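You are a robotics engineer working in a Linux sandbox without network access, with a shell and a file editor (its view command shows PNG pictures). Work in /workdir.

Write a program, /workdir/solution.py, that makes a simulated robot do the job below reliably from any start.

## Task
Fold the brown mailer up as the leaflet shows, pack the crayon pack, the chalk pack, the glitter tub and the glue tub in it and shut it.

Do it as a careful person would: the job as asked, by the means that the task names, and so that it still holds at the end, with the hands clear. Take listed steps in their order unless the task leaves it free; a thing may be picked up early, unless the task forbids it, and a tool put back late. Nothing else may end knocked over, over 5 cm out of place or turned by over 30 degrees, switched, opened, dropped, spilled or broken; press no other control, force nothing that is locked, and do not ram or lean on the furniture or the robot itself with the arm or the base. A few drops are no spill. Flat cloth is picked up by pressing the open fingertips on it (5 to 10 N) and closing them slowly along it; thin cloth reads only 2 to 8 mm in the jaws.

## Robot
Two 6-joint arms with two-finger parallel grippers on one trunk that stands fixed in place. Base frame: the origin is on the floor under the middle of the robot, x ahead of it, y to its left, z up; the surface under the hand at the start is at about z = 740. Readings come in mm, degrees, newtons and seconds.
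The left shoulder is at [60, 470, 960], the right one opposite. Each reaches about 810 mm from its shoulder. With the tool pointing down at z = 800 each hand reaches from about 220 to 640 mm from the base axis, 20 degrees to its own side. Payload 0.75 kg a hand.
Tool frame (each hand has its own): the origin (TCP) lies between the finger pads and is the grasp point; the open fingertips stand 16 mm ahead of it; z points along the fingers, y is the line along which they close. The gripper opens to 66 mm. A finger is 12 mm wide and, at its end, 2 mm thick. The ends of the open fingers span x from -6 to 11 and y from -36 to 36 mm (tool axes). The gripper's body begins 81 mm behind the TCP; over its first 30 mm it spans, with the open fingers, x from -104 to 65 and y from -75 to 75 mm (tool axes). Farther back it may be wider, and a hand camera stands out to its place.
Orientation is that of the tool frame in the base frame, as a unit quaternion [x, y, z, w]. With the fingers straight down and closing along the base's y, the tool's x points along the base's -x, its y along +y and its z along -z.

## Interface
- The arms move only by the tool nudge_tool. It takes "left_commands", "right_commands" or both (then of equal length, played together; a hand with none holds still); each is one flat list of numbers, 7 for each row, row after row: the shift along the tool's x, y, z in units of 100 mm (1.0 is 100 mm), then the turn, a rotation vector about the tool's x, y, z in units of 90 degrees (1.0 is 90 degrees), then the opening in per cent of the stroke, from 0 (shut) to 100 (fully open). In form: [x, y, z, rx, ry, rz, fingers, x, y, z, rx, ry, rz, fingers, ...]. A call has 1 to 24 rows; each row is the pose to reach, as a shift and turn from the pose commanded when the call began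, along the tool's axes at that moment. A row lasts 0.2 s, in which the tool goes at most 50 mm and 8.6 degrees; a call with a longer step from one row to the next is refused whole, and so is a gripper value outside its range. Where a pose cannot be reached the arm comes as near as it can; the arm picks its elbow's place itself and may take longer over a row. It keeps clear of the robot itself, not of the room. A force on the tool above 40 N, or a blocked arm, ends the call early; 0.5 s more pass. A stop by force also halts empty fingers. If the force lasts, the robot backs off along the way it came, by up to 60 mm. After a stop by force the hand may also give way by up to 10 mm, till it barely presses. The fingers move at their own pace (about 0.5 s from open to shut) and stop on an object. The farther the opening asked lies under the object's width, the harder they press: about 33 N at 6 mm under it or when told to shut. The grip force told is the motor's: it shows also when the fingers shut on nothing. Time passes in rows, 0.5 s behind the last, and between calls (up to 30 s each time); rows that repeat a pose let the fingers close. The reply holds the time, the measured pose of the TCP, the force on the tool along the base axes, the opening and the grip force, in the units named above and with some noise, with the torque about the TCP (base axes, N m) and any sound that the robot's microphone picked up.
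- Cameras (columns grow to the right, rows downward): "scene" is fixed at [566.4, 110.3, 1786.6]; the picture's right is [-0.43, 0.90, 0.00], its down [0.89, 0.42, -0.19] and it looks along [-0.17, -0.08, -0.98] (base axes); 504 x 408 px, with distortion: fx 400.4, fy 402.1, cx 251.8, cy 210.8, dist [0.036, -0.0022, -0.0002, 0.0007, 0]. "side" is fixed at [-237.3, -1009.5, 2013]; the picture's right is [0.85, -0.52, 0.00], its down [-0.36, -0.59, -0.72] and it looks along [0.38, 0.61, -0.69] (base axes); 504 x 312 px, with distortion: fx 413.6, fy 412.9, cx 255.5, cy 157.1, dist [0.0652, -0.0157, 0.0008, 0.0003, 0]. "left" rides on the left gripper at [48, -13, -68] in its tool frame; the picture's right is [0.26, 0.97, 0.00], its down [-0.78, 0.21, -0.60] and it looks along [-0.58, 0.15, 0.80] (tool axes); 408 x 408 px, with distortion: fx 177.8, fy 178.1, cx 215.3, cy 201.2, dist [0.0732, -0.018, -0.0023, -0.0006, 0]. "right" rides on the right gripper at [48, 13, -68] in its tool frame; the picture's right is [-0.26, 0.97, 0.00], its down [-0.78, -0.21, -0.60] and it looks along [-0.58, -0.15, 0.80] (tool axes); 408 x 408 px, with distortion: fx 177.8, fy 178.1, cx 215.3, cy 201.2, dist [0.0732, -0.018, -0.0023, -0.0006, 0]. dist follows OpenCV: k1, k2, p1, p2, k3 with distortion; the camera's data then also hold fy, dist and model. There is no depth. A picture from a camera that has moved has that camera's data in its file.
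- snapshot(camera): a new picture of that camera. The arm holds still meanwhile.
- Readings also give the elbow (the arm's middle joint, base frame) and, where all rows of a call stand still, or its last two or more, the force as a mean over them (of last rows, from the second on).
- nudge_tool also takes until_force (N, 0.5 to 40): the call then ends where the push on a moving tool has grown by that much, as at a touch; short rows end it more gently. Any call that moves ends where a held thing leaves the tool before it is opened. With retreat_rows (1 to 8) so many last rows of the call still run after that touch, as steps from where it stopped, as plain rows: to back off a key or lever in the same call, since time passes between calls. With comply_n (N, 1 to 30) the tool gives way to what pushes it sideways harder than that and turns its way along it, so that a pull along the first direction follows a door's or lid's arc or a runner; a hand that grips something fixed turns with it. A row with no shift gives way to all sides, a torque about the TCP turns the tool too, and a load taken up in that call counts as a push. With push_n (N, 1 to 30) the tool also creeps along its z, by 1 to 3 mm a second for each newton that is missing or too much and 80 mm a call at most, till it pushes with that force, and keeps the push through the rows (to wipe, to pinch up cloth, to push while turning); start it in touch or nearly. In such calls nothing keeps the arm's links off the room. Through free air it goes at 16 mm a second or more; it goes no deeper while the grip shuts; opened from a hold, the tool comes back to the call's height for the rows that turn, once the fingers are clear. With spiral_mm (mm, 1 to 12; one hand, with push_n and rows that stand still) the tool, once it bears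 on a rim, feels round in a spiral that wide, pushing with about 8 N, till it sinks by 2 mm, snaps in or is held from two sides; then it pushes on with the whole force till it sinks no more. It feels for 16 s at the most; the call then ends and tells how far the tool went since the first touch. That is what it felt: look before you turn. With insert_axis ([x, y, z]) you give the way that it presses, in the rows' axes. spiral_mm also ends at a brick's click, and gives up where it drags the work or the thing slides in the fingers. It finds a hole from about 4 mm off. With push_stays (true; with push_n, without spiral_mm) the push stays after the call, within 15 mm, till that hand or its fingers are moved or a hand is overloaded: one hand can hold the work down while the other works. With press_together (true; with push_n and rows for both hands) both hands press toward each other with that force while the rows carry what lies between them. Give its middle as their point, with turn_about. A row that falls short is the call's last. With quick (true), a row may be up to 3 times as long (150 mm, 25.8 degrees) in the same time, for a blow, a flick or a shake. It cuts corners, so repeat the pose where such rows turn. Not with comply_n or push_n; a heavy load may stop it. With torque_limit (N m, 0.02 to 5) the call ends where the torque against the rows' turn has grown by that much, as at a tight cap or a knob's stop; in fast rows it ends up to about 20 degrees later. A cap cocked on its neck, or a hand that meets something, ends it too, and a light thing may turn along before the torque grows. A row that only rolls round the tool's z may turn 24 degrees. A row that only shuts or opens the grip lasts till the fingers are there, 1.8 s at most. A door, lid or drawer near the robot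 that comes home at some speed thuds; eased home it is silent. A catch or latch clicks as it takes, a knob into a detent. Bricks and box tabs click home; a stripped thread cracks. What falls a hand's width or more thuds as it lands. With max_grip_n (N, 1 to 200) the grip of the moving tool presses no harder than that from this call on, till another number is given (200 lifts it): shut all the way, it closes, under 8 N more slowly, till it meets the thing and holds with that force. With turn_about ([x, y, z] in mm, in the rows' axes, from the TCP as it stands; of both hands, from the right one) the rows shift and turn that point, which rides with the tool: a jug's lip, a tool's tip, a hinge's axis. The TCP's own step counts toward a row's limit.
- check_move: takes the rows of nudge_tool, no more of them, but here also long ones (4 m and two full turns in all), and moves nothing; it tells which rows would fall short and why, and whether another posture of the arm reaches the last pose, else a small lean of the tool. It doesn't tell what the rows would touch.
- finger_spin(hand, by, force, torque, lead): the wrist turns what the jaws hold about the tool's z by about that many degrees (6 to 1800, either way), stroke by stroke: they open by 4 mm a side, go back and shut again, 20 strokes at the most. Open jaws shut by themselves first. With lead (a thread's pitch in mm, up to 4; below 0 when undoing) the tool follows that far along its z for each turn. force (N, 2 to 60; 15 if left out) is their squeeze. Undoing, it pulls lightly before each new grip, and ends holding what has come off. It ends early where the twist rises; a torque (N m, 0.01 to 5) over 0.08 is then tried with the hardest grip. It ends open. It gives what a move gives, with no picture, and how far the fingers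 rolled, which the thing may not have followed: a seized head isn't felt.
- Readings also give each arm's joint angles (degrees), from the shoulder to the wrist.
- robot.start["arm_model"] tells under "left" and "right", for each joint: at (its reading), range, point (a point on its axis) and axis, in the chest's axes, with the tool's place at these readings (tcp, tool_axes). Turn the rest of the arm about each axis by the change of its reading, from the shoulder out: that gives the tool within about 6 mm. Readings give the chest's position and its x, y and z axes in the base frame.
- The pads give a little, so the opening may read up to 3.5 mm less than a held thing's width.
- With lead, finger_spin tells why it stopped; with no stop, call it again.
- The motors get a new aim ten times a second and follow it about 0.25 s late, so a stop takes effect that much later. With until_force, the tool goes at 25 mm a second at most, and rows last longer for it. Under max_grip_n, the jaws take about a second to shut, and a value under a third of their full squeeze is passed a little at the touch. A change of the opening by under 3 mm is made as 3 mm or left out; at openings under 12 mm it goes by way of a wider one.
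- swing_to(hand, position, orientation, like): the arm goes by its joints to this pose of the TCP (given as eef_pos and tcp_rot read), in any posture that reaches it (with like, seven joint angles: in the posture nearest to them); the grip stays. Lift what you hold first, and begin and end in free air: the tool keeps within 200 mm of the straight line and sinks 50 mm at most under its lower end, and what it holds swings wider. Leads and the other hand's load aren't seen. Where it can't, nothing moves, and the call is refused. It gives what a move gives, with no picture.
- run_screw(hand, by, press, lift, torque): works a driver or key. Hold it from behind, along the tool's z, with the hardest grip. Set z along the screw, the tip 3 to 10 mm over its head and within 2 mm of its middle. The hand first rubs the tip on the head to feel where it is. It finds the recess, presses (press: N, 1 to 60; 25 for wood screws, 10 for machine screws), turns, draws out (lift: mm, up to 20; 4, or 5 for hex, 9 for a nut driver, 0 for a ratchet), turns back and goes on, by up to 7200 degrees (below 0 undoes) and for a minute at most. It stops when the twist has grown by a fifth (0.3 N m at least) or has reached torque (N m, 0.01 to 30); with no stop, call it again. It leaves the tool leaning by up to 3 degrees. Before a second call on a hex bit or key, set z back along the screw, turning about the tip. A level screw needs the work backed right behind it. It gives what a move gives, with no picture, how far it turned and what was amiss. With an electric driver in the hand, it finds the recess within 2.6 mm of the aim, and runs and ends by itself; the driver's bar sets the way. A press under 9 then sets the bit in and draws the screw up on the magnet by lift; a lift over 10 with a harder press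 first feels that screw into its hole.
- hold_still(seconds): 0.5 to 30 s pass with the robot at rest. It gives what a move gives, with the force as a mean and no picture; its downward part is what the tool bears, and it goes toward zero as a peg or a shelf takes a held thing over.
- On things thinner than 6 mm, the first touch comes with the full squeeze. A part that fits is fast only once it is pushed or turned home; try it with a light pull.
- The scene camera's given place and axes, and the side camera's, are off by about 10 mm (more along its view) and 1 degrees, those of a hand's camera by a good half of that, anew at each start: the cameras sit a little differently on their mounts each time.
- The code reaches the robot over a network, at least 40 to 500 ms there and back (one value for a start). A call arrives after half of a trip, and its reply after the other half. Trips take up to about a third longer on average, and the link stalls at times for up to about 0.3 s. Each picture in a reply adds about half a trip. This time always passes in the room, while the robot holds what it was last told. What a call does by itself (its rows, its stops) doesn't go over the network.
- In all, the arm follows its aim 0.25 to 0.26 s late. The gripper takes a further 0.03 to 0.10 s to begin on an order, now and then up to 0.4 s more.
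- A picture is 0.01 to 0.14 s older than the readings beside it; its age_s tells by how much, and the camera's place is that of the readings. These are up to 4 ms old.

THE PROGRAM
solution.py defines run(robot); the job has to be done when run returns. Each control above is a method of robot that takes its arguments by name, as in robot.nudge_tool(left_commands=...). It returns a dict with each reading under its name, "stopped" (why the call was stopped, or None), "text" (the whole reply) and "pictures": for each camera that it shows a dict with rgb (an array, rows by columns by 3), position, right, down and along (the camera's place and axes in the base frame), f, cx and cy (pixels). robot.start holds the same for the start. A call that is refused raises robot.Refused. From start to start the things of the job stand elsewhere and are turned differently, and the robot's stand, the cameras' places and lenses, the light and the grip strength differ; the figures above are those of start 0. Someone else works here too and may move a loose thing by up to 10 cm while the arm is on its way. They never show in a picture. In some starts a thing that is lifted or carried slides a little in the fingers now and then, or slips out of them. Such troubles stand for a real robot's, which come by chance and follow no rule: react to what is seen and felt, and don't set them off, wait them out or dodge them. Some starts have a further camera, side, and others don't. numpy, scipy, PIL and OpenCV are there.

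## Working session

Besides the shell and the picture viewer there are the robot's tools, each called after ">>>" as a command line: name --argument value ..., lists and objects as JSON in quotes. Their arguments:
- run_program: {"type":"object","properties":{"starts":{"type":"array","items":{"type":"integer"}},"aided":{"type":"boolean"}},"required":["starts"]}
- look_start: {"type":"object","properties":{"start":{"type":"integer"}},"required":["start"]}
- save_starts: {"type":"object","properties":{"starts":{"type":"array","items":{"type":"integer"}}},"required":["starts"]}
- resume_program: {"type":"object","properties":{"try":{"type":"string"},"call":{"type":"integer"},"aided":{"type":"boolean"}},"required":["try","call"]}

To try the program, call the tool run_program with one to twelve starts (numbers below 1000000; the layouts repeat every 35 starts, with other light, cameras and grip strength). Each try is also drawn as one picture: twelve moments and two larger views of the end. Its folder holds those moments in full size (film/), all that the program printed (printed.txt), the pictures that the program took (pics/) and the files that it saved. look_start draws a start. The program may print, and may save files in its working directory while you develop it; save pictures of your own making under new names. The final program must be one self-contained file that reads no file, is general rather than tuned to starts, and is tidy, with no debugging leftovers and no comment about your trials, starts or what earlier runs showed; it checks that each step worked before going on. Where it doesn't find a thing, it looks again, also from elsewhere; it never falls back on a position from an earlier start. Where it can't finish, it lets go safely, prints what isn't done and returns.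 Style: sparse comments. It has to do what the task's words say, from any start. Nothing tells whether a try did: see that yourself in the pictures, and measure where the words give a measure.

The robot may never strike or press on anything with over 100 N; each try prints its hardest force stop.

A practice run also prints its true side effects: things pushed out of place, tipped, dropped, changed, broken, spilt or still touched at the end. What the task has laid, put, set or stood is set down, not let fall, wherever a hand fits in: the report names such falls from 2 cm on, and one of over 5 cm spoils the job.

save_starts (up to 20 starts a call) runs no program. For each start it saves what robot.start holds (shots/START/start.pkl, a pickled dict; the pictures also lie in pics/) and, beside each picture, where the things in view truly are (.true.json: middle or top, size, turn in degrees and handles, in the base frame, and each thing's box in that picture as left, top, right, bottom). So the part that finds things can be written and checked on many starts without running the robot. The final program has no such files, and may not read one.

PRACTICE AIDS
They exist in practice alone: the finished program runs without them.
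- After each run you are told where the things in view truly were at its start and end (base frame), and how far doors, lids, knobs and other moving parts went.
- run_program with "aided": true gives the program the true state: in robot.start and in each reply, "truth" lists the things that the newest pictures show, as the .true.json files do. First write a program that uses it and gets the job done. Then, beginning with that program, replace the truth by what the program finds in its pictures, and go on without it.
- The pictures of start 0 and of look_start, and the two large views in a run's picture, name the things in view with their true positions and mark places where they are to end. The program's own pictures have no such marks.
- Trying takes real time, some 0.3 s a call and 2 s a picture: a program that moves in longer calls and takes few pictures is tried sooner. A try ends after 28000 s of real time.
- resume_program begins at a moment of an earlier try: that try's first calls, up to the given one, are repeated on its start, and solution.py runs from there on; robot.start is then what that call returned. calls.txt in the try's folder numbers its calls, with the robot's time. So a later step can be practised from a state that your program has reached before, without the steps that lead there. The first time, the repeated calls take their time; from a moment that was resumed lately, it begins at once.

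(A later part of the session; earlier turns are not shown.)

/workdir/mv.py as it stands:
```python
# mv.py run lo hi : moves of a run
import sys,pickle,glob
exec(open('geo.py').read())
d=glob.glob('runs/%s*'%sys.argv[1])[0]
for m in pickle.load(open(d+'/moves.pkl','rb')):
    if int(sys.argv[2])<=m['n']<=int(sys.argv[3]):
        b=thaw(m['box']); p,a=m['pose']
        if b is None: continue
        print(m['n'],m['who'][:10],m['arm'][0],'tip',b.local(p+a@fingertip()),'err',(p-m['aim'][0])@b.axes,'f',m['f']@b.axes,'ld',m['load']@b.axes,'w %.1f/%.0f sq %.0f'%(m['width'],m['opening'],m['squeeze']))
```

>>> run_program --starts '[27,3,8,20,5,12]' --aided true

```text
start 27: the program ran to its end; ended at 520 s after 249 calls; force stops 0; side effects: none; picture: runs/090_start27/film.png
truly, at the start (base frame, mm): brown mailer middle [369.0, 146.0, 741.0], turned -89.0 degrees; crayon pack middle [561.0, -310.0, 753.0], turned -171.0 degrees; brown mailer inside top [373.0, 146.0, 743.0], turned -89.0 degrees; chalk pack middle [481.0, -317.0, 753.0], turned -176.0 degrees; glitter tub middle [551.0, -210.0, 756.0], turned -174.0 degrees; glue tub middle [472.0, -218.0, 756.0], turned -174.0 degrees; brown mailer right outer wall middle [371.0, 11.0, 741.0], turned to 0.0 degrees (shut 90.0, open 0.0); brown mailer right wall top middle [372.0, -23.0, 741.0], turned to 0.0 degrees (shut 90.0, open 0.0); brown mailer right front ear middle [280.0, 17.0, 741.0], turned to -0.0 degrees (shut 90.0, open 0.0); brown mailer right inner wall middle [373.0, -58.0, 741.0], turned to 0.0 degrees (shut 90.0, open 0.0); brown mailer right back ear middle [463.0, 21.0, 741.0], turned to 0.0 degrees (shut 90.0, open 0.0); brown mailer front wall middle [276.0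, 145.0, 741.0], turned to 0.0 degrees (shut 90.0, open 0.0); brown mailer back wall middle [462.0, 148.0, 741.0], turned to -0.0 degrees (shut 90.0, open 0.0); brown mailer right lid wing middle [556.0, 34.0, 741.0], turned to 0.0 degrees (shut 90.0, open 0.0); brown mailer lid middle [553.0, 150.0, 741.0], turned to -0.0 degrees (shut 90.0, open 0.0); brown mailer left outer wall middle [366.0, 281.0, 741.0], turned to 0.0 degrees (shut 90.0, open 0.0)
truly, at the end (base frame, mm): brown mailer middle [377.0, 173.0, 741.0], turned 85.0 degrees; crayon pack middle [561.0, -310.0, 753.0], turned -171.0 degrees; brown mailer inside top [373.0, 173.0, 743.0], turned 85.0 degrees; chalk pack middle [481.0, -317.0, 753.0], turned -176.0 degrees; glitter tub middle [551.0, -210.0, 756.0], turned -174.0 degrees; glue tub middle [472.0, -218.0, 756.0], turned -174.0 degrees; brown mailer front wall middle [444.0, 167.0, 772.0], turned to 80.0 degrees (shut 90.0, open 0.0); brown mailer right front ear middle [429.0, 279.0, 776.0], turned to 67.8 degrees (shut 90.0, open 0.0); brown mailer left front ear middle [433.0, 40.0, 771.0], turned to -1.1 degrees (shut 90.0, open 0.0); brown mailer lid middle [295.0, 180.0, 863.0], turned to 5.5 degrees (shut 90.0, open 0.0); brown mailer back wall middle [309.0, 179.0, 772.0], turned to 77.4 degrees (shut 90.0, open 0.0); brown mailer right back ear middle [345.0, 285.0, 777.0], turned to 71.0 degrees (shut 90.0, open 0.0); brown mailer right outer wall middle [390.0, 306.0, 748.0], turned to 12.7 degrees (shut 90.0, open 0.0); brown mailer left outer wall middle [365.0, 38.0, 742.0], turned to 0.7 degrees (shut 90.0, open 0.0); brown mailer right lid wing middle [306.0, 295.0, 863.0], turned to 0.5 degrees (shut 90.0, open 0.0);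 brown mailer right wall top middle [393.0, 339.0, 758.0], turned to 40.8 degrees (shut 90.0, open 0.0)
truly, parts that move: brown mailer right outer wall turns from 90 (shut) to 0 (open) degrees: 0 at the start, -0.1 to 47.9 on the way, 12.7 at the end; brown mailer right wall top turns from 90 (shut) to 0 (open) degrees: 0 at the start, 0 to 75.9 on the way, 40.8 at the end; brown mailer right front ear turns from 90 (shut) to 0 (open) degrees: -0 at the start, -5.8 to 91.3 on the way, 67.8 at the end; brown mailer right inner wall turns from 90 (shut) to 0 (open) degrees: 0 at the start, 0 to 41.7 on the way, 12.8 at the end; brown mailer right back ear turns from 90 (shut) to 0 (open) degrees: 0 at the start, -1.2 to 98.1 on the way, 71 at the end; brown mailer front wall turns from 90 (shut) to 0 (open) degrees: 0 at the start, 0 to 139.7 on the way, 80 at the end; brown mailer back wall turns from 90 (shut) to 0 (open) degrees: -0 at the start, -0.2 to 137.6 on the way, 77.4 at the end; brown mailer right lid wing turns from 90 (shut) to 0 (open) degrees: 0 at the start, 0 to 0.5 on the way, 0.5 at the end
gave up: rolling the right wall

start 3: the program ran to its end; ended at 529 s after 273 calls; force stops 0; side effects: none; picture: runs/090_start3/film.png
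truly, at the start (base frame, mm): brown mailer middle [391.0, 211.0, 741.0], turned -72.0 degrees; crayon pack middle [451.0, -253.0, 753.0], turned 128.0 degrees; brown mailer inside top [395.0, 212.0, 743.0], turned -72.0 degrees; chalk pack middle [405.0, -187.0, 753.0], turned 123.0 degrees; glitter tub middle [532.0, -195.0, 756.0], turned 125.0 degrees; glue tub middle [486.0, -130.0, 756.0], turned 125.0 degrees; goods tray middle [462.0, -196.0, 746.0], turned 125.0 degrees; brown mailer front wall middle [303.0, 182.0, 741.0], turned to 0.0 degrees (shut 90.0, open 0.0); brown mailer right front ear middle [344.0, 61.0, 741.0], turned to -0.0 degrees (shut 90.0, open 0.0); brown mailer right outer wall middle [434.0, 83.0, 741.0], turned to 0.0 degrees (shut 90.0, open 0.0); brown mailer left front ear middle [264.0, 303.0, 741.0], turned to -0.0 degrees (shut 90.0, open 0.0); brown mailer right wall top middle [445.0, 50.0, 741.0], turned to 0.0 degrees (shut 90.0, open 0.0); brown mailer back wall middle [479.0, 241.0, 741.0], turned to -0.0 degrees (shut 90.0, open 0.0); brown mailer left outer wall middle [348.0, 339.0, 741.0], turned to 0.0 degrees (shut 90.0, open 0.0); brown mailer right inner wall middle [455.0, 17.0, 741.0], turned to 0.0 degrees (shut 90.0, open 0.0); brown mailer right back ear middle [518.0, 119.0, 741.0], turned to 0.0 degrees (shut 90.0, open 0.0)
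truly, at the end (base frame, mm): brown mailer middle [379.0, 177.0, 742.0], turned 86.0 degrees; crayon pack middle [451.0, -253.0, 753.0], turned 128.0 degrees; brown mailer inside top [375.0, 178.0, 743.0], turned 86.0 degrees; chalk pack middle [405.0, -187.0, 753.0], turned 123.0 degrees; glitter tub middle [532.0, -195.0, 756.0], turned 125.0 degrees; glue tub middle [486.0, -130.0, 756.0], turned 125.0 degrees; brown mailer right front ear middle [429.0, 285.0, 776.0], turned to 66.1 degrees (shut 90.0, open 0.0); brown mailer front wall middle [446.0, 172.0, 772.0], turned to 79.8 degrees (shut 90.0, open 0.0); brown mailer right back ear middle [344.0, 290.0, 777.0], turned to 68.0 degrees (shut 90.0, open 0.0); brown mailer right outer wall middle [389.0, 311.0, 748.0], turned to 11.8 degrees (shut 90.0, open 0.0); brown mailer right inner wall middle [393.0, 359.0, 788.0], turned to 14.0 degrees (shut 90.0, open 0.0); brown mailer right lid wing middle [305.0, 298.0, 863.0], turned to 0.8 degrees (shut 90.0, open 0.0); brown mailer lid middle [296.0, 183.0, 862.0], turned to 5.4 degrees (shut 90.0, open 0.0); brown mailer right wall top middle [391.0, 344.0, 757.0], turned to 38.6 degrees (shut 90.0, open 0.0); brown mailer back wall middle [311.0, 182.0, 772.0], turned to 77.2 degrees (shut 90.0, open 0.0); brown mailer tuck flap middle [292.0, 184.0, 950.0], turned to 13.4 degrees (shut 90.0, open 0.0)
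truly, parts that move: brown mailer front wall turns from 90 (shut) to 0 (open) degrees: 0 at the start, 0 to 139.5 on the way, 79.8 at the end; brown mailer right front ear turns from 90 (shut) to 0 (open) degrees: -0 at the start, -5.5 to 90.7 on the way, 66.1 at the end; brown mailer right outer wall turns from 90 (shut) to 0 (open) degrees: 0 at the start, -0.1 to 44.6 on the way, 11.8 at the end; brown mailer left front ear turns from 90 (shut) to 0 (open) degrees: -0 at the start, -5.4 to -0 on the way, -1 at the end; brown mailer right wall top turns from 90 (shut) to 0 (open) degrees: 0 at the start, 0 to 76.9 on the way, 38.6 at the end; brown mailer back wall turns from 90 (shut) to 0 (open) degrees: -0 at the start, -0.1 to 137.6 on the way, 77.2 at the end; brown mailer left outer wall turns from 90 (shut) to 0 (open) degrees: 0 at the start, -0.1 to 2 on the way, -0 at the end; brown mailer right inner wall turns from 90 (shut) to 0 (open) degrees: 0 at the start, 0 to 41.9 on the way, 14 at the end
gave up: rolling the right wall

start 8: the program ran to its end; ended at 587 s after 287 calls; force stops 0; side effects: none; picture: runs/090_start8/film.png
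truly, at the start (base frame, mm): brown mailer middle [274.0, 266.0, 741.0], turned -103.0 degrees; crayon pack middle [361.0, -271.0, 753.0], turned 80.0 degrees; brown mailer inside top [278.0, 265.0, 743.0], turned -103.0 degrees; chalk pack middle [380.0, -193.0, 753.0], turned 75.0 degrees; glitter tub middle [458.0, -294.0, 756.0], turned 77.0 degrees; glue tub middle [477.0, -216.0, 756.0], turned 77.0 degrees; brown mailer right back ear middle [334.0, 121.0, 741.0], turned to 0.0 degrees (shut 90.0, open 0.0); brown mailer right lid wing middle [428.0, 111.0, 741.0], turned to 0.0 degrees (shut 90.0, open 0.0); brown mailer right wall top middle [235.0, 101.0, 741.0], turned to 0.0 degrees (shut 90.0, open 0.0); brown mailer right outer wall middle [243.0, 135.0, 741.0], turned to 0.0 degrees (shut 90.0, open 0.0); brown mailer right inner wall middle [227.0, 67.0, 741.0], turned to 0.0 degrees (shut 90.0, open 0.0); brown mailer back wall middle [365.0, 245.0, 741.0], turned to -0.0 degrees (shut 90.0, open 0.0); brown mailer lid middle [454.0, 224.0, 741.0], turned to -0.0 degrees (shut 90.0, open 0.0); brown mailer right front ear middle [156.0, 163.0, 741.0], turned to -0.0 degrees (shut 90.0, open 0.0); goods tray middle [411.0, -242.0, 746.0], turned 77.0 degrees; brown mailer tuck flap middle [539.0, 204.0, 741.0], turned to -0.0 degrees (shut 90.0, open 0.0)
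truly, at the end (base frame, mm): brown mailer middle [375.0, 175.0, 742.0], turned 85.0 degrees; crayon pack middle [361.0, -271.0, 753.0], turned 80.0 degrees; brown mailer inside top [371.0, 175.0, 743.0], turned 85.0 degrees; chalk pack middle [380.0, -193.0, 753.0], turned 75.0 degrees; glitter tub middle [458.0, -294.0, 756.0], turned 77.0 degrees; glue tub middle [477.0, -216.0, 756.0], turned 77.0 degrees; brown mailer front wall middle [441.0, 169.0, 772.0], turned to 80.2 degrees (shut 90.0, open 0.0); brown mailer right front ear middle [426.0, 281.0, 776.0], turned to 67.4 degrees (shut 90.0, open 0.0); brown mailer left front ear middle [430.0, 42.0, 771.0], turned to -1.1 degrees (shut 90.0, open 0.0); brown mailer lid middle [293.0, 183.0, 863.0], turned to 5.8 degrees (shut 90.0, open 0.0); brown mailer back wall middle [307.0, 181.0, 772.0], turned to 77.7 degrees (shut 90.0, open 0.0); brown mailer right back ear middle [342.0, 290.0, 776.0], turned to 64.8 degrees (shut 90.0, open 0.0); brown mailer right outer wall middle [387.0, 309.0, 748.0], turned to 12.0 degrees (shut 90.0, open 0.0); brown mailer right lid wing middle [304.0, 298.0, 864.0], turned to 0.5 degrees (shut 90.0, open 0.0); brown mailer right inner wall middle [392.0, 355.0, 789.0], turned to 12.7 degrees (shut 90.0, open 0.0); brown mailer right wall top middle [390.0, 341.0, 757.0], turned to 42.2 degrees (shut 90.0, open 0.0)
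truly, parts that move: brown mailer right back ear turns from 90 (shut) to 0 (open) degrees: 0 at the start, -1.2 to 90.1 on the way, 64.8 at the end; brown mailer right lid wing turns from 90 (shut) to 0 (open) degrees: 0 at the start, 0 to 0.6 on the way, 0.5 at the end; brown mailer right wall top turns from 90 (shut) to 0 (open) degrees: 0 at the start, -0.1 to 81.1 on the way, 42.2 at the end; brown mailer right outer wall turns from 90 (shut) to 0 (open) degrees: 0 at the start, -0.1 to 44.8 on the way, 12 at the end; brown mailer right inner wall turns from 90 (shut) to 0 (open) degrees: 0 at the start, -0.1 to 41.9 on the way, 12.7 at the end; brown mailer back wall turns from 90 (shut) to 0 (open) degrees: -0 at the start, -0.1 to 137.7 on the way, 77.7 at the end; brown mailer lid turns from 90 (shut) to 0 (open) degrees: -0 at the start, -0 to 20.3 on the way, 5.8 at the end; brown mailer right front ear turns from 90 (shut) to 0 (open) degrees: -0 at the start, -5.9 to 89.2 on the way, 67.4 at the end
gave up: rolling the right wall

start 20: the program ran to its end; ended at 484 s after 243 calls; force stops 0; side effects: none; picture: runs/090_start20/film.png
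truly, at the start (base frame, mm): brown mailer middle [344.0, 191.0, 741.0], turned -101.0 degrees; crayon pack middle [523.0, -283.0, 753.0], turned 175.0 degrees; brown mailer inside top [348.0, 191.0, 743.0], turned -101.0 degrees; chalk pack middle [444.0, -272.0, 753.0], turned 170.0 degrees; glitter tub middle [536.0, -184.0, 756.0], turned 172.0 degrees; glue tub middle [457.0, -173.0, 756.0], turned 172.0 degrees; goods tray middle [489.0, -236.0, 746.0], turned 172.0 degrees; brown mailer right outer wall middle [319.0, 59.0, 741.0], turned to 0.0 degrees (shut 90.0, open 0.0); brown mailer right wall top middle [312.0, 25.0, 741.0], turned to 0.0 degrees (shut 90.0, open 0.0); brown mailer right back ear middle [410.0, 49.0, 741.0], turned to 0.0 degrees (shut 90.0, open 0.0); brown mailer right inner wall middle [306.0, -9.0, 741.0], turned to 0.0 degrees (shut 90.0, open 0.0); brown mailer right front ear middle [230.0, 84.0, 741.0], turned to -0.0 degrees (shut 90.0, open 0.0); brown mailer back wall middle [436.0, 174.0, 741.0], turned to -0.0 degrees (shut 90.0, open 0.0); brown mailer front wall middle [253.0, 209.0, 741.0], turned to 0.0 degrees (shut 90.0, open 0.0); brown mailer right lid wing middle [505.0, 43.0, 741.0], turned to 0.0 degrees (shut 90.0, open 0.0); brown mailer lid middle [526.0, 156.0, 741.0], turned to -0.0 degrees (shut 90.0, open 0.0)
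truly, at the end (base frame, mm): brown mailer middle [375.0, 180.0, 741.0], turned 85.0 degrees; crayon pack middle [523.0, -283.0, 753.0], turned 175.0 degrees; brown mailer inside top [371.0, 181.0, 743.0], turned 85.0 degrees; chalk pack middle [444.0, -272.0, 753.0], turned 170.0 degrees; glitter tub middle [536.0, -184.0, 756.0], turned 172.0 degrees; glue tub middle [457.0, -173.0, 756.0], turned 172.0 degrees; brown mailer front wall middle [442.0, 175.0, 772.0], turned to 80.2 degrees (shut 90.0, open 0.0); brown mailer right front ear middle [426.0, 287.0, 776.0], turned to 67.8 degrees (shut 90.0, open 0.0); brown mailer right outer wall middle [387.0, 314.0, 749.0], turned to 13.2 degrees (shut 90.0, open 0.0); brown mailer right back ear middle [341.0, 294.0, 777.0], turned to 66.9 degrees (shut 90.0, open 0.0); brown mailer right inner wall middle [391.0, 361.0, 790.0], turned to 12.5 degrees (shut 90.0, open 0.0); brown mailer right wall top middle [390.0, 347.0, 759.0], turned to 40.5 degrees (shut 90.0, open 0.0); brown mailer back wall middle [307.0, 186.0, 772.0], turned to 77.1 degrees (shut 90.0, open 0.0); brown mailer lid middle [292.0, 188.0, 862.0], turned to 4.6 degrees (shut 90.0, open 0.0); brown mailer right lid wing middle [301.0, 303.0, 863.0], turned to 0.6 degrees (shut 90.0, open 0.0); brown mailer left front ear middle [432.0, 48.0, 771.0], turned to -1.1 degrees (shut 90.0, open 0.0)
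truly, parts that move: brown mailer right outer wall turns from 90 (shut) to 0 (open) degrees: 0 at the start, -0.1 to 48 on the way, 13.2 at the end; brown mailer right wall top turns from 90 (shut) to 0 (open) degrees: 0 at the start, 0 to 76.8 on the way, 40.5 at the end; brown mailer right back ear turns from 90 (shut) to 0 (open) degrees: 0 at the start, -1.2 to 92.6 on the way, 66.9 at the end; brown mailer right inner wall turns from 90 (shut) to 0 (open) degrees: 0 at the start, 0 to 41.8 on the way, 12.5 at the end; brown mailer right front ear turns from 90 (shut) to 0 (open) degrees: -0 at the start, -6.3 to 91.9 on the way, 67.8 at the end; brown mailer back wall turns from 90 (shut) to 0 (open) degrees: -0 at the start, -0.3 to 137.5 on the way, 77.1 at the end; brown mailer front wall turns from 90 (shut) to 0 (open) degrees: 0 at the start, 0 to 140.2 on the way, 80.2 at the end; brown mailer right lid wing turns from 90 (shut) to 0 (open) degrees: 0 at the start, 0 to 0.6 on the way, 0.6 at the end
gave up: rolling the right wall

start 5: the program ran to its end; ended at 310 s after 183 calls; force stops 0; side effects: none; picture: runs/090_start5/film.png
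truly, at the start (base frame, mm): brown mailer middle [356.0, 182.0, 741.0], turned -81.0 degrees; crayon pack middle [529.0, -164.0, 753.0], turned -90.0 degrees; brown mailer inside top [360.0, 182.0, 743.0], turned -81.0 degrees; chalk pack middle [525.0, -244.0, 753.0], turned -95.0 degrees; glitter tub middle [429.0, -159.0, 756.0], turned -93.0 degrees; glue tub middle [425.0, -239.0, 756.0], turned -93.0 degrees; brown mailer right outer wall middle [377.0, 48.0, 741.0], turned to 0.0 degrees (shut 90.0, open 0.0); brown mailer right front ear middle [285.0, 41.0, 741.0], turned to -0.0 degrees (shut 90.0, open 0.0); brown mailer right wall top middle [383.0, 14.0, 741.0], turned to 0.0 degrees (shut 90.0, open 0.0); brown mailer front wall middle [264.0, 167.0, 741.0], turned to 0.0 degrees (shut 90.0, open 0.0); brown mailer right back ear middle [466.0, 70.0, 741.0], turned to 0.0 degrees (shut 90.0, open 0.0); brown mailer right inner wall middle [388.0, -20.0, 741.0], turned to 0.0 degrees (shut 90.0, open 0.0); brown mailer back wall middle [448.0, 196.0, 741.0], turned to -0.0 degrees (shut 90.0, open 0.0); brown mailer left outer wall middle [335.0, 315.0, 741.0], turned to 0.0 degrees (shut 90.0, open 0.0); brown mailer left front ear middle [245.0, 293.0, 741.0], turned to -0.0 degrees (shut 90.0, open 0.0); brown mailer right lid wing middle [557.0, 97.0, 741.0], turned to 0.0 degrees (shut 90.0, open 0.0)
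truly, at the end (base frame, mm): brown mailer middle [300.0, 301.0, 742.0], turned -58.0 degrees; crayon pack middle [529.0, -164.0, 753.0], turned -90.0 degrees; brown mailer inside top [304.0, 303.0, 743.0], turned -58.0 degrees; chalk pack middle [525.0, -244.0, 753.0], turned -95.0 degrees; glitter tub middle [429.0, -159.0, 756.0], turned -93.0 degrees; glue tub middle [425.0, -239.0, 756.0], turned -93.0 degrees; brown mailer right outer wall middle [371.0, 186.0, 742.0], turned to 0.0 degrees (shut 90.0, open 0.0); brown mailer right wall top middle [390.0, 156.0, 742.0], turned to 0.0 degrees (shut 90.0, open 0.0); brown mailer right back ear middle [445.0, 241.0, 742.0], turned to 0.0 degrees (shut 90.0, open 0.0); brown mailer right front ear middle [289.0, 144.0, 742.0], turned to 0.0 degrees (shut 90.0, open 0.0); brown mailer right inner wall middle [408.0, 127.0, 742.0], turned to 0.0 degrees (shut 90.0, open 0.0); brown mailer back wall middle [380.0, 350.0, 742.0], turned to -0.0 degrees (shut 90.0, open 0.0); brown mailer front wall middle [221.0, 252.0, 742.0], turned to 0.0 degrees (shut 90.0, open 0.0); brown mailer right lid wing middle [519.0, 300.0, 742.0], turned to 0.0 degrees (shut 90.0, open 0.0); brown mailer lid middle [457.0, 398.0, 742.0], turned to -0.0 degrees (shut 90.0, open 0.0); brown mailer left outer wall middle [229.0, 416.0, 742.0], turned to 0.0 degrees (shut 90.0, open 0.0)
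truly, parts that move: brown mailer right outer wall turns from 90 (shut) to 0 (open) degrees: 0 at the start, 0 to 0 on the way, 0 at the end; brown mailer right front ear turns from 90 (shut) to 0 (open) degrees: -0 at the start, -0 to -0 on the way, 0 at the end; brown mailer right wall top turns from 90 (shut) to 0 (open) degrees: 0 at the start, 0 to 0 on the way, 0 at the end; brown mailer front wall turns from 90 (shut) to 0 (open) degrees: 0 at the start, 0 to 0 on the way, 0 at the end; brown mailer right back ear turns from 90 (shut) to 0 (open) degrees: 0 at the start, 0 to 0 on the way, 0 at the end; brown mailer right inner wall turns from 90 (shut) to 0 (open) degrees: 0 at the start, 0 to 0 on the way, 0 at the end; brown mailer back wall turns from 90 (shut) to 0 (open) degrees: -0 at the start, -0.1 to -0 on the way, -0 at the end; brown mailer left outer wall turns from 90 (shut) to 0 (open) degrees: 0 at the start, 0 to 0.3 on the way, 0 at the end
gave up: the front wall

start 12: the program ran to its end; ended at 621 s after 289 calls; force stops 0; side effects: none; picture: runs/090_start12/film.png
truly, at the start (base frame, mm): brown mailer middle [314.0, 208.0, 741.0], turned -123.0 degrees; crayon pack middle [384.0, -269.0, 753.0], turned 139.0 degrees; brown mailer inside top [318.0, 206.0, 743.0], turned -123.0 degrees; chalk pack middle [327.0, -213.0, 753.0], turned 134.0 degrees; glitter tub middle [454.0, -197.0, 756.0], turned 136.0 degrees; glue tub middle [397.0, -142.0, 756.0], turned 136.0 degrees; goods tray middle [385.0, -211.0, 746.0], turned 136.0 degrees; brown mailer right outer wall middle [240.0, 95.0, 741.0], turned to 0.0 degrees (shut 90.0, open 0.0); brown mailer right back ear middle [321.0, 51.0, 741.0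], turned to 0.0 degrees (shut 90.0, open 0.0); brown mailer right wall top middle [221.0, 66.0, 741.0], turned to 0.0 degrees (shut 90.0, open 0.0); brown mailer right inner wall middle [202.0, 37.0, 741.0], turned to 0.0 degrees (shut 90.0, open 0.0); brown mailer back wall middle [392.0, 157.0, 741.0], turned to -0.0 degrees (shut 90.0, open 0.0); brown mailer right front ear middle [168.0, 152.0, 741.0], turned to -0.0 degrees (shut 90.0, open 0.0); brown mailer right lid wing middle [406.0, 10.0, 741.0], turned to 0.0 degrees (shut 90.0, open 0.0); brown mailer front wall middle [237.0, 259.0, 741.0], turned to 0.0 degrees (shut 90.0, open 0.0); brown mailer lid middle [468.0, 106.0, 741.0], turned to -0.0 degrees (shut 90.0, open 0.0)
truly, at the end (base frame, mm): brown mailer middle [376.0, 213.0, 742.0], turned 84.0 degrees; crayon pack middle [384.0, -269.0, 753.0], turned 139.0 degrees; brown mailer inside top [372.0, 214.0, 743.0], turned 84.0 degrees; chalk pack middle [327.0, -213.0, 753.0], turned 134.0 degrees; glitter tub middle [454.0, -197.0, 756.0], turned 136.0 degrees; glue tub middle [397.0, -142.0, 756.0], turned 136.0 degrees; brown mailer front wall middle [442.0, 206.0, 772.0], turned to 80.5 degrees (shut 90.0, open 0.0); brown mailer right front ear middle [429.0, 320.0, 775.0], turned to 65.1 degrees (shut 90.0, open 0.0); brown mailer right outer wall middle [390.0, 347.0, 748.0], turned to 11.4 degrees (shut 90.0, open 0.0); brown mailer right back ear middle [335.0, 328.0, 780.0], turned to 69.3 degrees (shut 90.0, open 0.0); brown mailer back wall middle [301.0, 221.0, 770.0], turned to 63.3 degrees (shut 90.0, open 0.0); brown mailer left front ear middle [429.0, 80.0, 771.0], turned to -1.0 degrees (shut 90.0, open 0.0); brown mailer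 right wall top middle [393.0, 380.0, 757.0], turned to 38.3 degrees (shut 90.0, open 0.0); brown mailer right inner wall middle [395.0, 396.0, 787.0], turned to 13.8 degrees (shut 90.0, open 0.0); brown mailer lid middle [265.0, 225.0, 854.0], turned to 5.1 degrees (shut 90.0, open 0.0); brown mailer left outer wall middle [362.0, 79.0, 742.0], turned to -0.0 degrees (shut 90.0, open 0.0)
truly, parts that move: brown mailer right outer wall turns from 90 (shut) to 0 (open) degrees: 0 at the start, -0.1 to 47.5 on the way, 11.4 at the end; brown mailer right back ear turns from 90 (shut) to 0 (open) degrees: 0 at the start, -1.2 to 92.4 on the way, 69.3 at the end; brown mailer right wall top turns from 90 (shut) to 0 (open) degrees: 0 at the start, -0.1 to 73 on the way, 38.3 at the end; brown mailer right inner wall turns from 90 (shut) to 0 (open) degrees: 0 at the start, -0.1 to 41.5 on the way, 13.8 at the end; brown mailer back wall turns from 90 (shut) to 0 (open) degrees: -0 at the start, -0.2 to 137.7 on the way, 63.3 at the end; brown mailer right front ear turns from 90 (shut) to 0 (open) degrees: -0 at the start, -5.6 to 89.6 on the way, 65.1 at the end; brown mailer right lid wing turns from 90 (shut) to 0 (open) degrees: 0 at the start, 0 to 0.6 on the way, 0.5 at the end; brown mailer front wall turns from 90 (shut) to 0 (open) degrees: 0 at the start, 0 to 139.7 on the way, 80.5 at the end
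gave up: rolling the right wall
```

```bash
cd /workdir; for s in 27 5 12; do echo == $s; cut -c1-210 runs/090_start$s/log.txt | grep -v "^  TXT" | tail -n 32; done
```

```text
== 27
90 prise (361 297 -18) d -0 4 0.1 z1.1  | 1.00 1.00
100 prise (362 288 -17) d -0 4 0.1 z2.8 tf=20  | 1.00 1.00
103 take_flap (362 288 -17) d 2 3 0.2 z1.1  | 0.97 1.00
113 lift_tuck (325 237 -88) d 2 0 0.2 z0.7 tf=61  | 1.00 1.00
CKPT raising the tuck flap | call 114 t 247 real 391
117 prise (325 237 -88) d 0 4 0.2 z-1.2  | 1.00 1.00
128 prise (328 236 -87) d 0 3 0.3 z-0.3 liw=16  | 1.00 1.00
132 pin (328 236 -87) d 0 2 0.3 z1.0  | 1.00 1.00
138 fold_back (328 236 -87) d 3 2 0.3 z2.0  | 1.00 1.00
150 fold_back (327 233 -86) d 2 1 -0.3 z0.3 bw=73 l=7 tf=12  | 1.00 1.00
CKPT the back wall | call 151 t 330 real 520
154 take_front (327 233 -86) d -1 2 -0.2 z0.8  | 1.00 1.00
162 bring (382 211 83) d 3 3 0.4 z1.5 bw=65  | 1.00 1.00
165 pin (382 211 83) d 1 2 0.3 z0.4  | 1.00 1.00
171 prise (382 211 83) d 2 5 0.1 z-1.3  | 1.00 1.00
182 prise (382 211 83) d 3 4 0.2 z-0.5 riw=16  | 1.00 1.00
CKPT raising the right inner wall | call 183 t 392 real 629
186 push_ear (382 211 83) d 3 5 0.1 z-2.8  | 1.00 1.00
CKPT the right front ear | call 189 t 404 real 651
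193 push_ear (382 211 83) d 2 4 0.3 z-1.4  | 0.99 1.00
CKPT the right back ear | call 196 t 421 real 678
200 take_flap (382 211 83) d 2 2 0.2 z-0.4 rfe=68  | 0.99 1.00
CKPT the right outer wall | call 215 t 460 real 745
218 take_front (382 211 83) d 2 3 0.5 z0.7 fw=71 row=38+8 riw=13  | 1.00 1.00
225 prop (382 211 83) d 0 4 0.6 z1.3 fw=92-3 row=0+46 rfe=71 rbe=71  | 0.96 0.97
234 roll_side (382 212 83) d -4 57 0.9 z0.9 row=11+36 rwt=41 rfe=68 lbe=4-4  | 0.71 0.97
FAILED 234 rolling the right wall : the mailer has moved ['whole', 'roll_side', 'begin']
243 T  (377 173 85) d 1 96 -1.1 z0.9 l=6-5 
244 run (377 173 85) d -19 2 5.7 z0.0  | 0.92
247 take_front (377 173 85) d -2 1 1.8 z-0.4 fw=80-5 bw=77+14  | 0.96 0.85
FAILED 247 rolling the right wall : the mailer has moved ['whole', 'bring', 'take_front', 'begin']
249 T  (377 173 85) d -2 1 1.8 z-0.4 
== 5
35 survey (356 182 -81) d -1 3 0.6 z-0.0  | 1.00
CKPT finding the mailer | call 36 t 82 real 88
39 carry (356 182 -81) d -0 -1 0.6 z-0.2  | 1.00 1.00
50 bring (299 300 -68) d -1 -1 0.5 z0.1  | 1.00 1.00
53 carry (299 300 -68) d -1 -1 0.5 z0.3  | 1.00 1.00
64 bring (295 300 -62) d -1 -1 0.8 z0.2  | 1.00 1.00
67 carry (295 300 -62) d -1 -1 0.8 z0.2  | 1.00 1.00
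76 bring (296 301 -62) d -1 -1 0.6 z0.1  | 1.00 1.00
79 carry (296 301 -62) d -1 -1 0.6 z0.2  | 1.00 1.00
89 carry (301 303 -61) d -4 3 0.5 z0.4  | 1.00 1.00
100 bring (301 303 -61) d -0 -1 0.6 z0.1  | 1.00 1.00
FAILED 100 the front wall : the mailer could not be moved into reach ['fold_front', 'bring']
109 T  (301 303 -61) d -0 -1 0.6 z0.1 
110 run (301 303 -61) d -1 2 0.6 z0.0  | 1.00
113 carry (301 303 -61) d -1 -1 0.6 z-0.6  | 1.00 1.00
123 bring (297 300 -61) d -1 -2 0.8 z-0.4  | 1.00 1.00
126 carry (297 300 -61) d -1 -1 0.8 z-0.4  | 1.00 1.00
137 bring (296 301 -60) d -1 -1 0.4 z-0.5  | 1.00 1.00
141 carry (296 301 -60) d -1 -2 0.3 z0.2  | 1.00 1.00
151 carry (300 302 -59) d -1 -1 0.1 z0.2  | 1.00 1.00
163 carry (300 301 -59) d -1 -1 0.7 z-0.6  | 1.00 1.00
173 carry (301 301 -59) d -1 -1 1.0 z0.3  | 1.00 1.00
FAILED 181 the front wall : the fingertips did not enter the slots ['fold_front', 'bring', 'carry']
183 T  (300 301 -58) d 0 -1 -0.0 z0.3 
== 12
CKPT the front wall | call 134 t 296 real 473
137 prise (360 292 -20) d -2 6 0.7 z0.9  | 1.00 1.00
148 prise (360 286 -19) d -2 7 0.4 z1.1 tf=20  | 1.00 1.00
151 take_flap (360 286 -19) d -2 6 0.4 z1.2  | 0.99 1.00
163 lift_tuck (329 236 -89) d 0 2 1.2 z2.5 tf=61  | 1.00 1.00
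CKPT raising the tuck flap | call 164 t 355 real 558
167 prise (329 236 -89) d -3 5 1.0 z-0.6  | 1.00 1.00
178 prise (332 235 -88) d -4 5 0.8 z-0.2 liw=16  | 1.00 1.00
182 pin (332 235 -88) d -2 4 0.8 z0.5  | 1.00 1.00
189 fold_back (332 235 -88) d -1 3 0.9 z2.6  | 1.00 1.00
201 fold_back (332 238 -88) d -5 3 0.7 z2.2 bw=75-3 l=7+3 tf=11  | 1.00 1.00
CKPT the back wall | call 202 t 443 real 696
205 take_front (332 238 -88) d -5 4 0.8 z1.6 fw=79+5  | 1.00 1.00
213 bring (386 210 82) d -2 5 0.9 z0.4 bw=65+9  | 1.00 0.92
216 pin (386 210 82) d -1 4 0.8 z-0.3 bw=65 l=5+11  | 1.00 0.93
221 prise (386 210 82) d -1 7 0.9 z-0.3  | 1.00 0.93
232 prise (386 210 82) d 0 7 0.9 z-0.5 riw=16  | 1.00 0.92
CKPT raising the right inner wall | call 233 t 507 real 809
236 push_ear (386 210 82) d -0 9 0.9 z-1.0  | 1.00 0.93
CKPT the right front ear | call 239 t 520 real 832
243 push_ear (386 210 82) d -2 6 1.0 z-0.7  | 0.98 0.93
CKPT the right back ear | call 246 t 538 real 863
250 take_flap (386 210 82) d -4 4 1.0 z1.9 rfe=66+4  | 0.96 0.92
CKPT the right outer wall | call 264 t 576 real 931
267 take_front (385 210 82) d -0 5 1.5 z0.3 fw=70 row=38+8  | 1.00 0.90
274 prop (385 210 83) d -16 4 5.2 z-0.9 fw=92-9 bw=61 row=-0+46  | 0.95 0.89
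FAILED 274 rolling the right wall : the mailer has moved ['whole', 'prop', 'bear_on', 'begin']
283 T  (376 213 84) d -7 1 4.2 z-0.9 row=11+35 rwt=38+3 rbe=69 
284 run (376 213 84) d -11 28 3.8 z0.0  | 0.91
287 take_front (376 213 84) d -1 5 1.2 z-0.4 fw=80  | 0.97 0.90
FAILED 287 rolling the right wall : the mailer has moved ['whole', 'bring', 'take_front', 'begin']
289 T  (376 213 84) d -1 5 1.2 z-0.4 
```

```bash
cd /workdir && cat mont.py | head -30; ls runs/090_start27/pics | tail -22 | tr '\n' ' '; python3 mv.py 090_start27 205 243 | cut -c1-150; grep -n "def prop" -A32 old/src_088/prim.py | cut -c1-170
```

```text
import sys,glob,cv2,numpy as np,os
# mont.py run first last [scale] [cols] [camfilter]
a=sys.argv; run=sorted(glob.glob('runs/*'))[-1] if a[1]=='-' else glob.glob(f'runs/{a[1]}*')[0]
lo,hi=int(a[2]),int(a[3]); sc=float(a[4]) if len(a)>4 else 1; cols=int(a[5]) if len(a)>5 else 4; flt=a[6].split(',') if len(a)>6 else None
ims=[]
for f in sorted(glob.glob(run+'/pics/*.png'),key=lambda f:int(os.path.basename(f).split('_')[0])):
    b=os.path.basename(f); n=int(b.split('_')[0])
    if lo<=n<=hi and (not flt or b[:-4].split('_')[1] in flt):
        i=cv2.imread(f); i=(255*(i/255.)**0.75).astype(np.uint8)
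        c=np.zeros((408,504 if not flt or 'scene' in flt or 'side' in flt else 408,3),np.uint8); c[:i.shape[0],:i.shape[1]]=i
        c=cv2.resize(c,None,fx=sc,fy=sc,interpolation=cv2.INTER_CUBIC); cv2.putText(c,b[:-4],(3,16),0,0.55,(0,255,255),2); ims.append(c)
while len(ims)%cols: ims.append(ims[0]*0)
cv2.imwrite('tmp/a.png',np.vstack([np.hstack(ims[i:i+cols]) for i in range(0,len(ims),cols)]))
251_right.json 251_right.png 252_scene.json 252_scene.png 260_left.json 260_left.png 261_scene.json 261_scene.png 269_left.json 269_left.png 270_scene.json 270_scene.png 271_scene.json 271_scene.png 273_left.json 273_left.png 274_scene.json 274_scene.png 275_left.json 275_left.png 276_scene.json 276_scene.png 205 take_flap l tip [207.6  -0.2  12.5] err [ 0.3 -0.1 -0.3] f [ 3.9 -8.5 -8.7] ld [0. 0. 0.] w 30.1/30 sq 0
206 take_flap l tip [200.9  -0.9  27.2] err [-2.6 -1.   0.1] f [ 2.1 -7.4 -8.1] ld [0. 0. 0.] w 2.0/0 sq 33
207 raise_side l tip [169.6  -0.7  27.6] err [ 4.7 -0.5  1.3] f [ 3.2 -1.3  4. ] ld [0. 0. 0.] w 13.1/13 sq 0
208 raise_side l tip [167.7  -0.5  27.1] err [ 2.9 -0.3  0.8] f [2.2 1.3 3.3] ld [0. 0. 0.] w 13.1/13 sq 0
209 raise_side l tip [166.2  -0.8  26.3] err [ 1.4 -0.8 -0.2] f [-0.4  7.   3.7] ld [0. 0. 0.] w 13.1/13 sq 1
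210 raise_side l tip [165.5  -0.   25.9] err [ 0.6 -0.1 -0.5] f [ 2.7 -0.6 -3.1] ld [0. 0. 0.] w 13.1/13 sq 0
211 raise_side l tip [164.9   0.   25.9] err [ 0.  -0.  -0.4] f [ 4.1 -2.  -0.3] ld [0. 0. 0.] w 2.7/0 sq 33
213 raise_side l tip [146.3   0.7  49.8] err [-1.7  0.7  0.4] f [ -1.5 -12.6  -4.3] ld [0. 0. 0.] w 2.2/0 sq 33
214 raise_side l tip [136.7   3.1 123.5] err [-4.8  3.  -0.7] f [-0.2 -1.7 -6.8] ld [0. 0. 0.] w 30.2/30 sq 0
216 take_front l tip [ 14.5 -85.   92.9] err [-5.5  4.5  0.6] f [-0.2 -1.4  3.1] ld [0. 0. 0.] w 50.2/50 sq 0
219 take_front l tip [ 19.4 -73.7  37.5] err [-0.6  0.3  0.1] f [-0.7 -2.   4.7] ld [0. 0. 0.] w 50.2/50 sq 0
220 take_front l tip [ 21.3 -60.4  33.2] err [ 1.3 -0.3 -4.3] f [ -7.1 -15.1  -3.3] ld [0. 0. 0.] w 1.8/0 sq 33
221 prop l tip [ 21.2 -60.4  33.2] err [ 1.1 -0.2 -4.3] f [-3.4 -7.7 10.1] ld [ 0.  0. -8.] w 1.8/0 sq 33
222 prop r tip [-200.5   -4.6   59.2] err [ 0.2 -0.6 -5.2] f [10.  -7.1 -7.8] ld [0. 0. 0.] w 59.9/60 sq 0
223 prop r tip [-181.    76.8   73.8] err [ 0.4  1.  -3.1] f [10.2 -4.  -6.4] ld [0. 0. 0.] w 66.1/66 sq 0
226 prop r tip [-124.3   34.6   20.5] err [2.5 2.4 3. ] f [-10.3   6.5   5.9] ld [0. 0. 0.] w 66.1/66 sq 0
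227 prop r tip [-127.1   34.    17.9] err [-0.3  1.8  0.4] f [2.9 0.2 3.5] ld [0. 0. 0.] w 66.1/66 sq 0
228 prop r tip [-127.4   33.2   17.2] err [-0.6  1.  -0.3] f [-11.3   5.5   6.2] ld [0. 0. 0.] w 66.1/66 sq 0
229 prop r tip [-128.3   32.3    9.7] err [-1.4  0.1 -1.7] f [-4.3  1.9 24.9] ld [  0.   0. -18.] w 65.2/66 sq 0
230 prop l tip [ 19.6 -59.8  93. ] err [ 0.6 -0.2 -3.8] f [ 0.1 -1.7 -6.9] ld [0. 0. 0.] w 43.6/44 sq 0
232 roll_side l tip [222.3 -43.9  45.1] err [-1.1 -0.9 -1.3] f [ 0.9 -2.2  3.6] ld [0. 0. 0.] w 0.0/0 sq 23
235 withdraw l tip [219.5 -54.   83.9] err [-1.1  1.7 -8.9] f [-0.4 -0.9 -5.9] ld [0. 0. 0.] w 14.0/14 sq 0
236 travel l tip [315.  168.  249.5] err [ 0.1  1.8 -3.7] f [ 4.7 -7.2  3.3] ld [0. 0. 0.] w 65.9/66 sq 0
238 withdraw r tip [-247.8   27.6   18.4] err [-17.8   3.8 -42.5] f [10.9 -5.5 -8.2] ld [0. 0. 0.] w 66.1/66 sq 0
240 travel r tip [-876.6   55.1  259. ] err [ 2.2 14.6  5.6] f [-2.8 -7.1  1.8] ld [0. 0. 0.] w 66.1/66 sq 0
325:def prop_pose(m, side, wall, w, u=137, roll=16, lean=43):
326-    """The open hand across the flat back ear: one fingertip over the flap, the other finger's edge behind the ear."""
327-    axes = rot(UP * cos(lean) + side * m.u * sin(lean), roll * side) @ pin_pose(m, side, 0, 0, 0, lean)[1]
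328-    rear = np.sign(axes[:, 1] @ m.v)
329-    p = put(np.array([9.3, -rear * OPEN / 2, 16]), m(side * u, 0, w), axes)[0]
330-    depth = np.arange(75)
331-    u, v, h = m.local(p + np.column_stack([-0.7 - 0.365 * depth, rear * (OPEN / 2 + 0.1 * depth), 16 - depth]) @ axes.T).T
332-    return p - m.v * (v - 63 - h / np.tan(np.radians(wall)))[(h < 60) & (abs(u) < 155)].min(), axes
333-
334-
335:def prop(job, A, side, wall=91, force=14):
336-    """Pin the flap down with one finger while the other stands the back wall up by its flat ear."""
337-    at = lambda wall, w: prop_pose(job.box, side, wall, w)
338-    p, axes = at(job.box.angles["back"] - 9, 9)
339-    job.go(A, (p - 80 * axes[:, 2], axes), OPEN)
340-    job.move({A: [(p, axes)]}, step=20, hold=1, free=True)
341-    job.move({A: [at(wall, 8)]}, step=8, hold=2, free=True); job.settle(A, 1.5)
342-    job.move({A: [at(wall, 2), (*at(wall, 2), None, -force * UP)]}, step=3, hold=1)
343-    job.box = job.box.bent({"back": 88})
344-
345-
346-def hold_front(job, A, r=36):
347-    s = Section(job.box, 20, -61.5, (0, -1))
348-    wall = job.box.angles["front"]
349-    job.go(A, s.hand(s.at(88, wall), 85, 50), 50)
350-    job.move({A: [s.hand(s.at(r + 2, wall), 85, 50)]}, step=22, hold=1, free=True)
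351-    job.move({A: [s.hand(s.at(r, 92), 92, 0)]}, step=4, hold=3, max_grip_n=200)
352-    job.move({A: [s.hand(s.at(r, 92), 92, 0, 0, s.push(8))]}, hold=0)
353-
354-
355-def strip_way(s, r):
356-    """From a hold on the inner wall: on to the narrow strip beyond it, round the strip's crease and up with the outer wall."""
357-    held = lambda a, b: s.hand(s.at(69.8, a, r, a + b), a + b + 3, 0)
358-    deep = lambda d, width: s.hand(s.at(66.4, 22, d, 44), 47, width)
359-    turn = lambda a, b: s.hand(s.at(63, a, 3.4, a + b), a + b + 8, 0)
360-    return ([held(a, 44 - a) for a in (0, 8, 15, 22)] + [deep(r + 3, 13)] * 2 + [deep(0, 13)],
361-            [turn(a, b) for a, b in zip(np.linspace(22, 14, 10), np.linspace(20, 88, 10))],
362-            [turn(a, np.interp(a, (14, 85), (88, 45))) for a in np.linspace(14, 85, 11)],
363-            [turn(a, 42) for a in np.linspace(77, 45, 5)])
364-
365-
366-def crease(m, name):
367-    """A flap's crease: a point on it, the flat flap's way out, the way it folds, and the way along it."""
```

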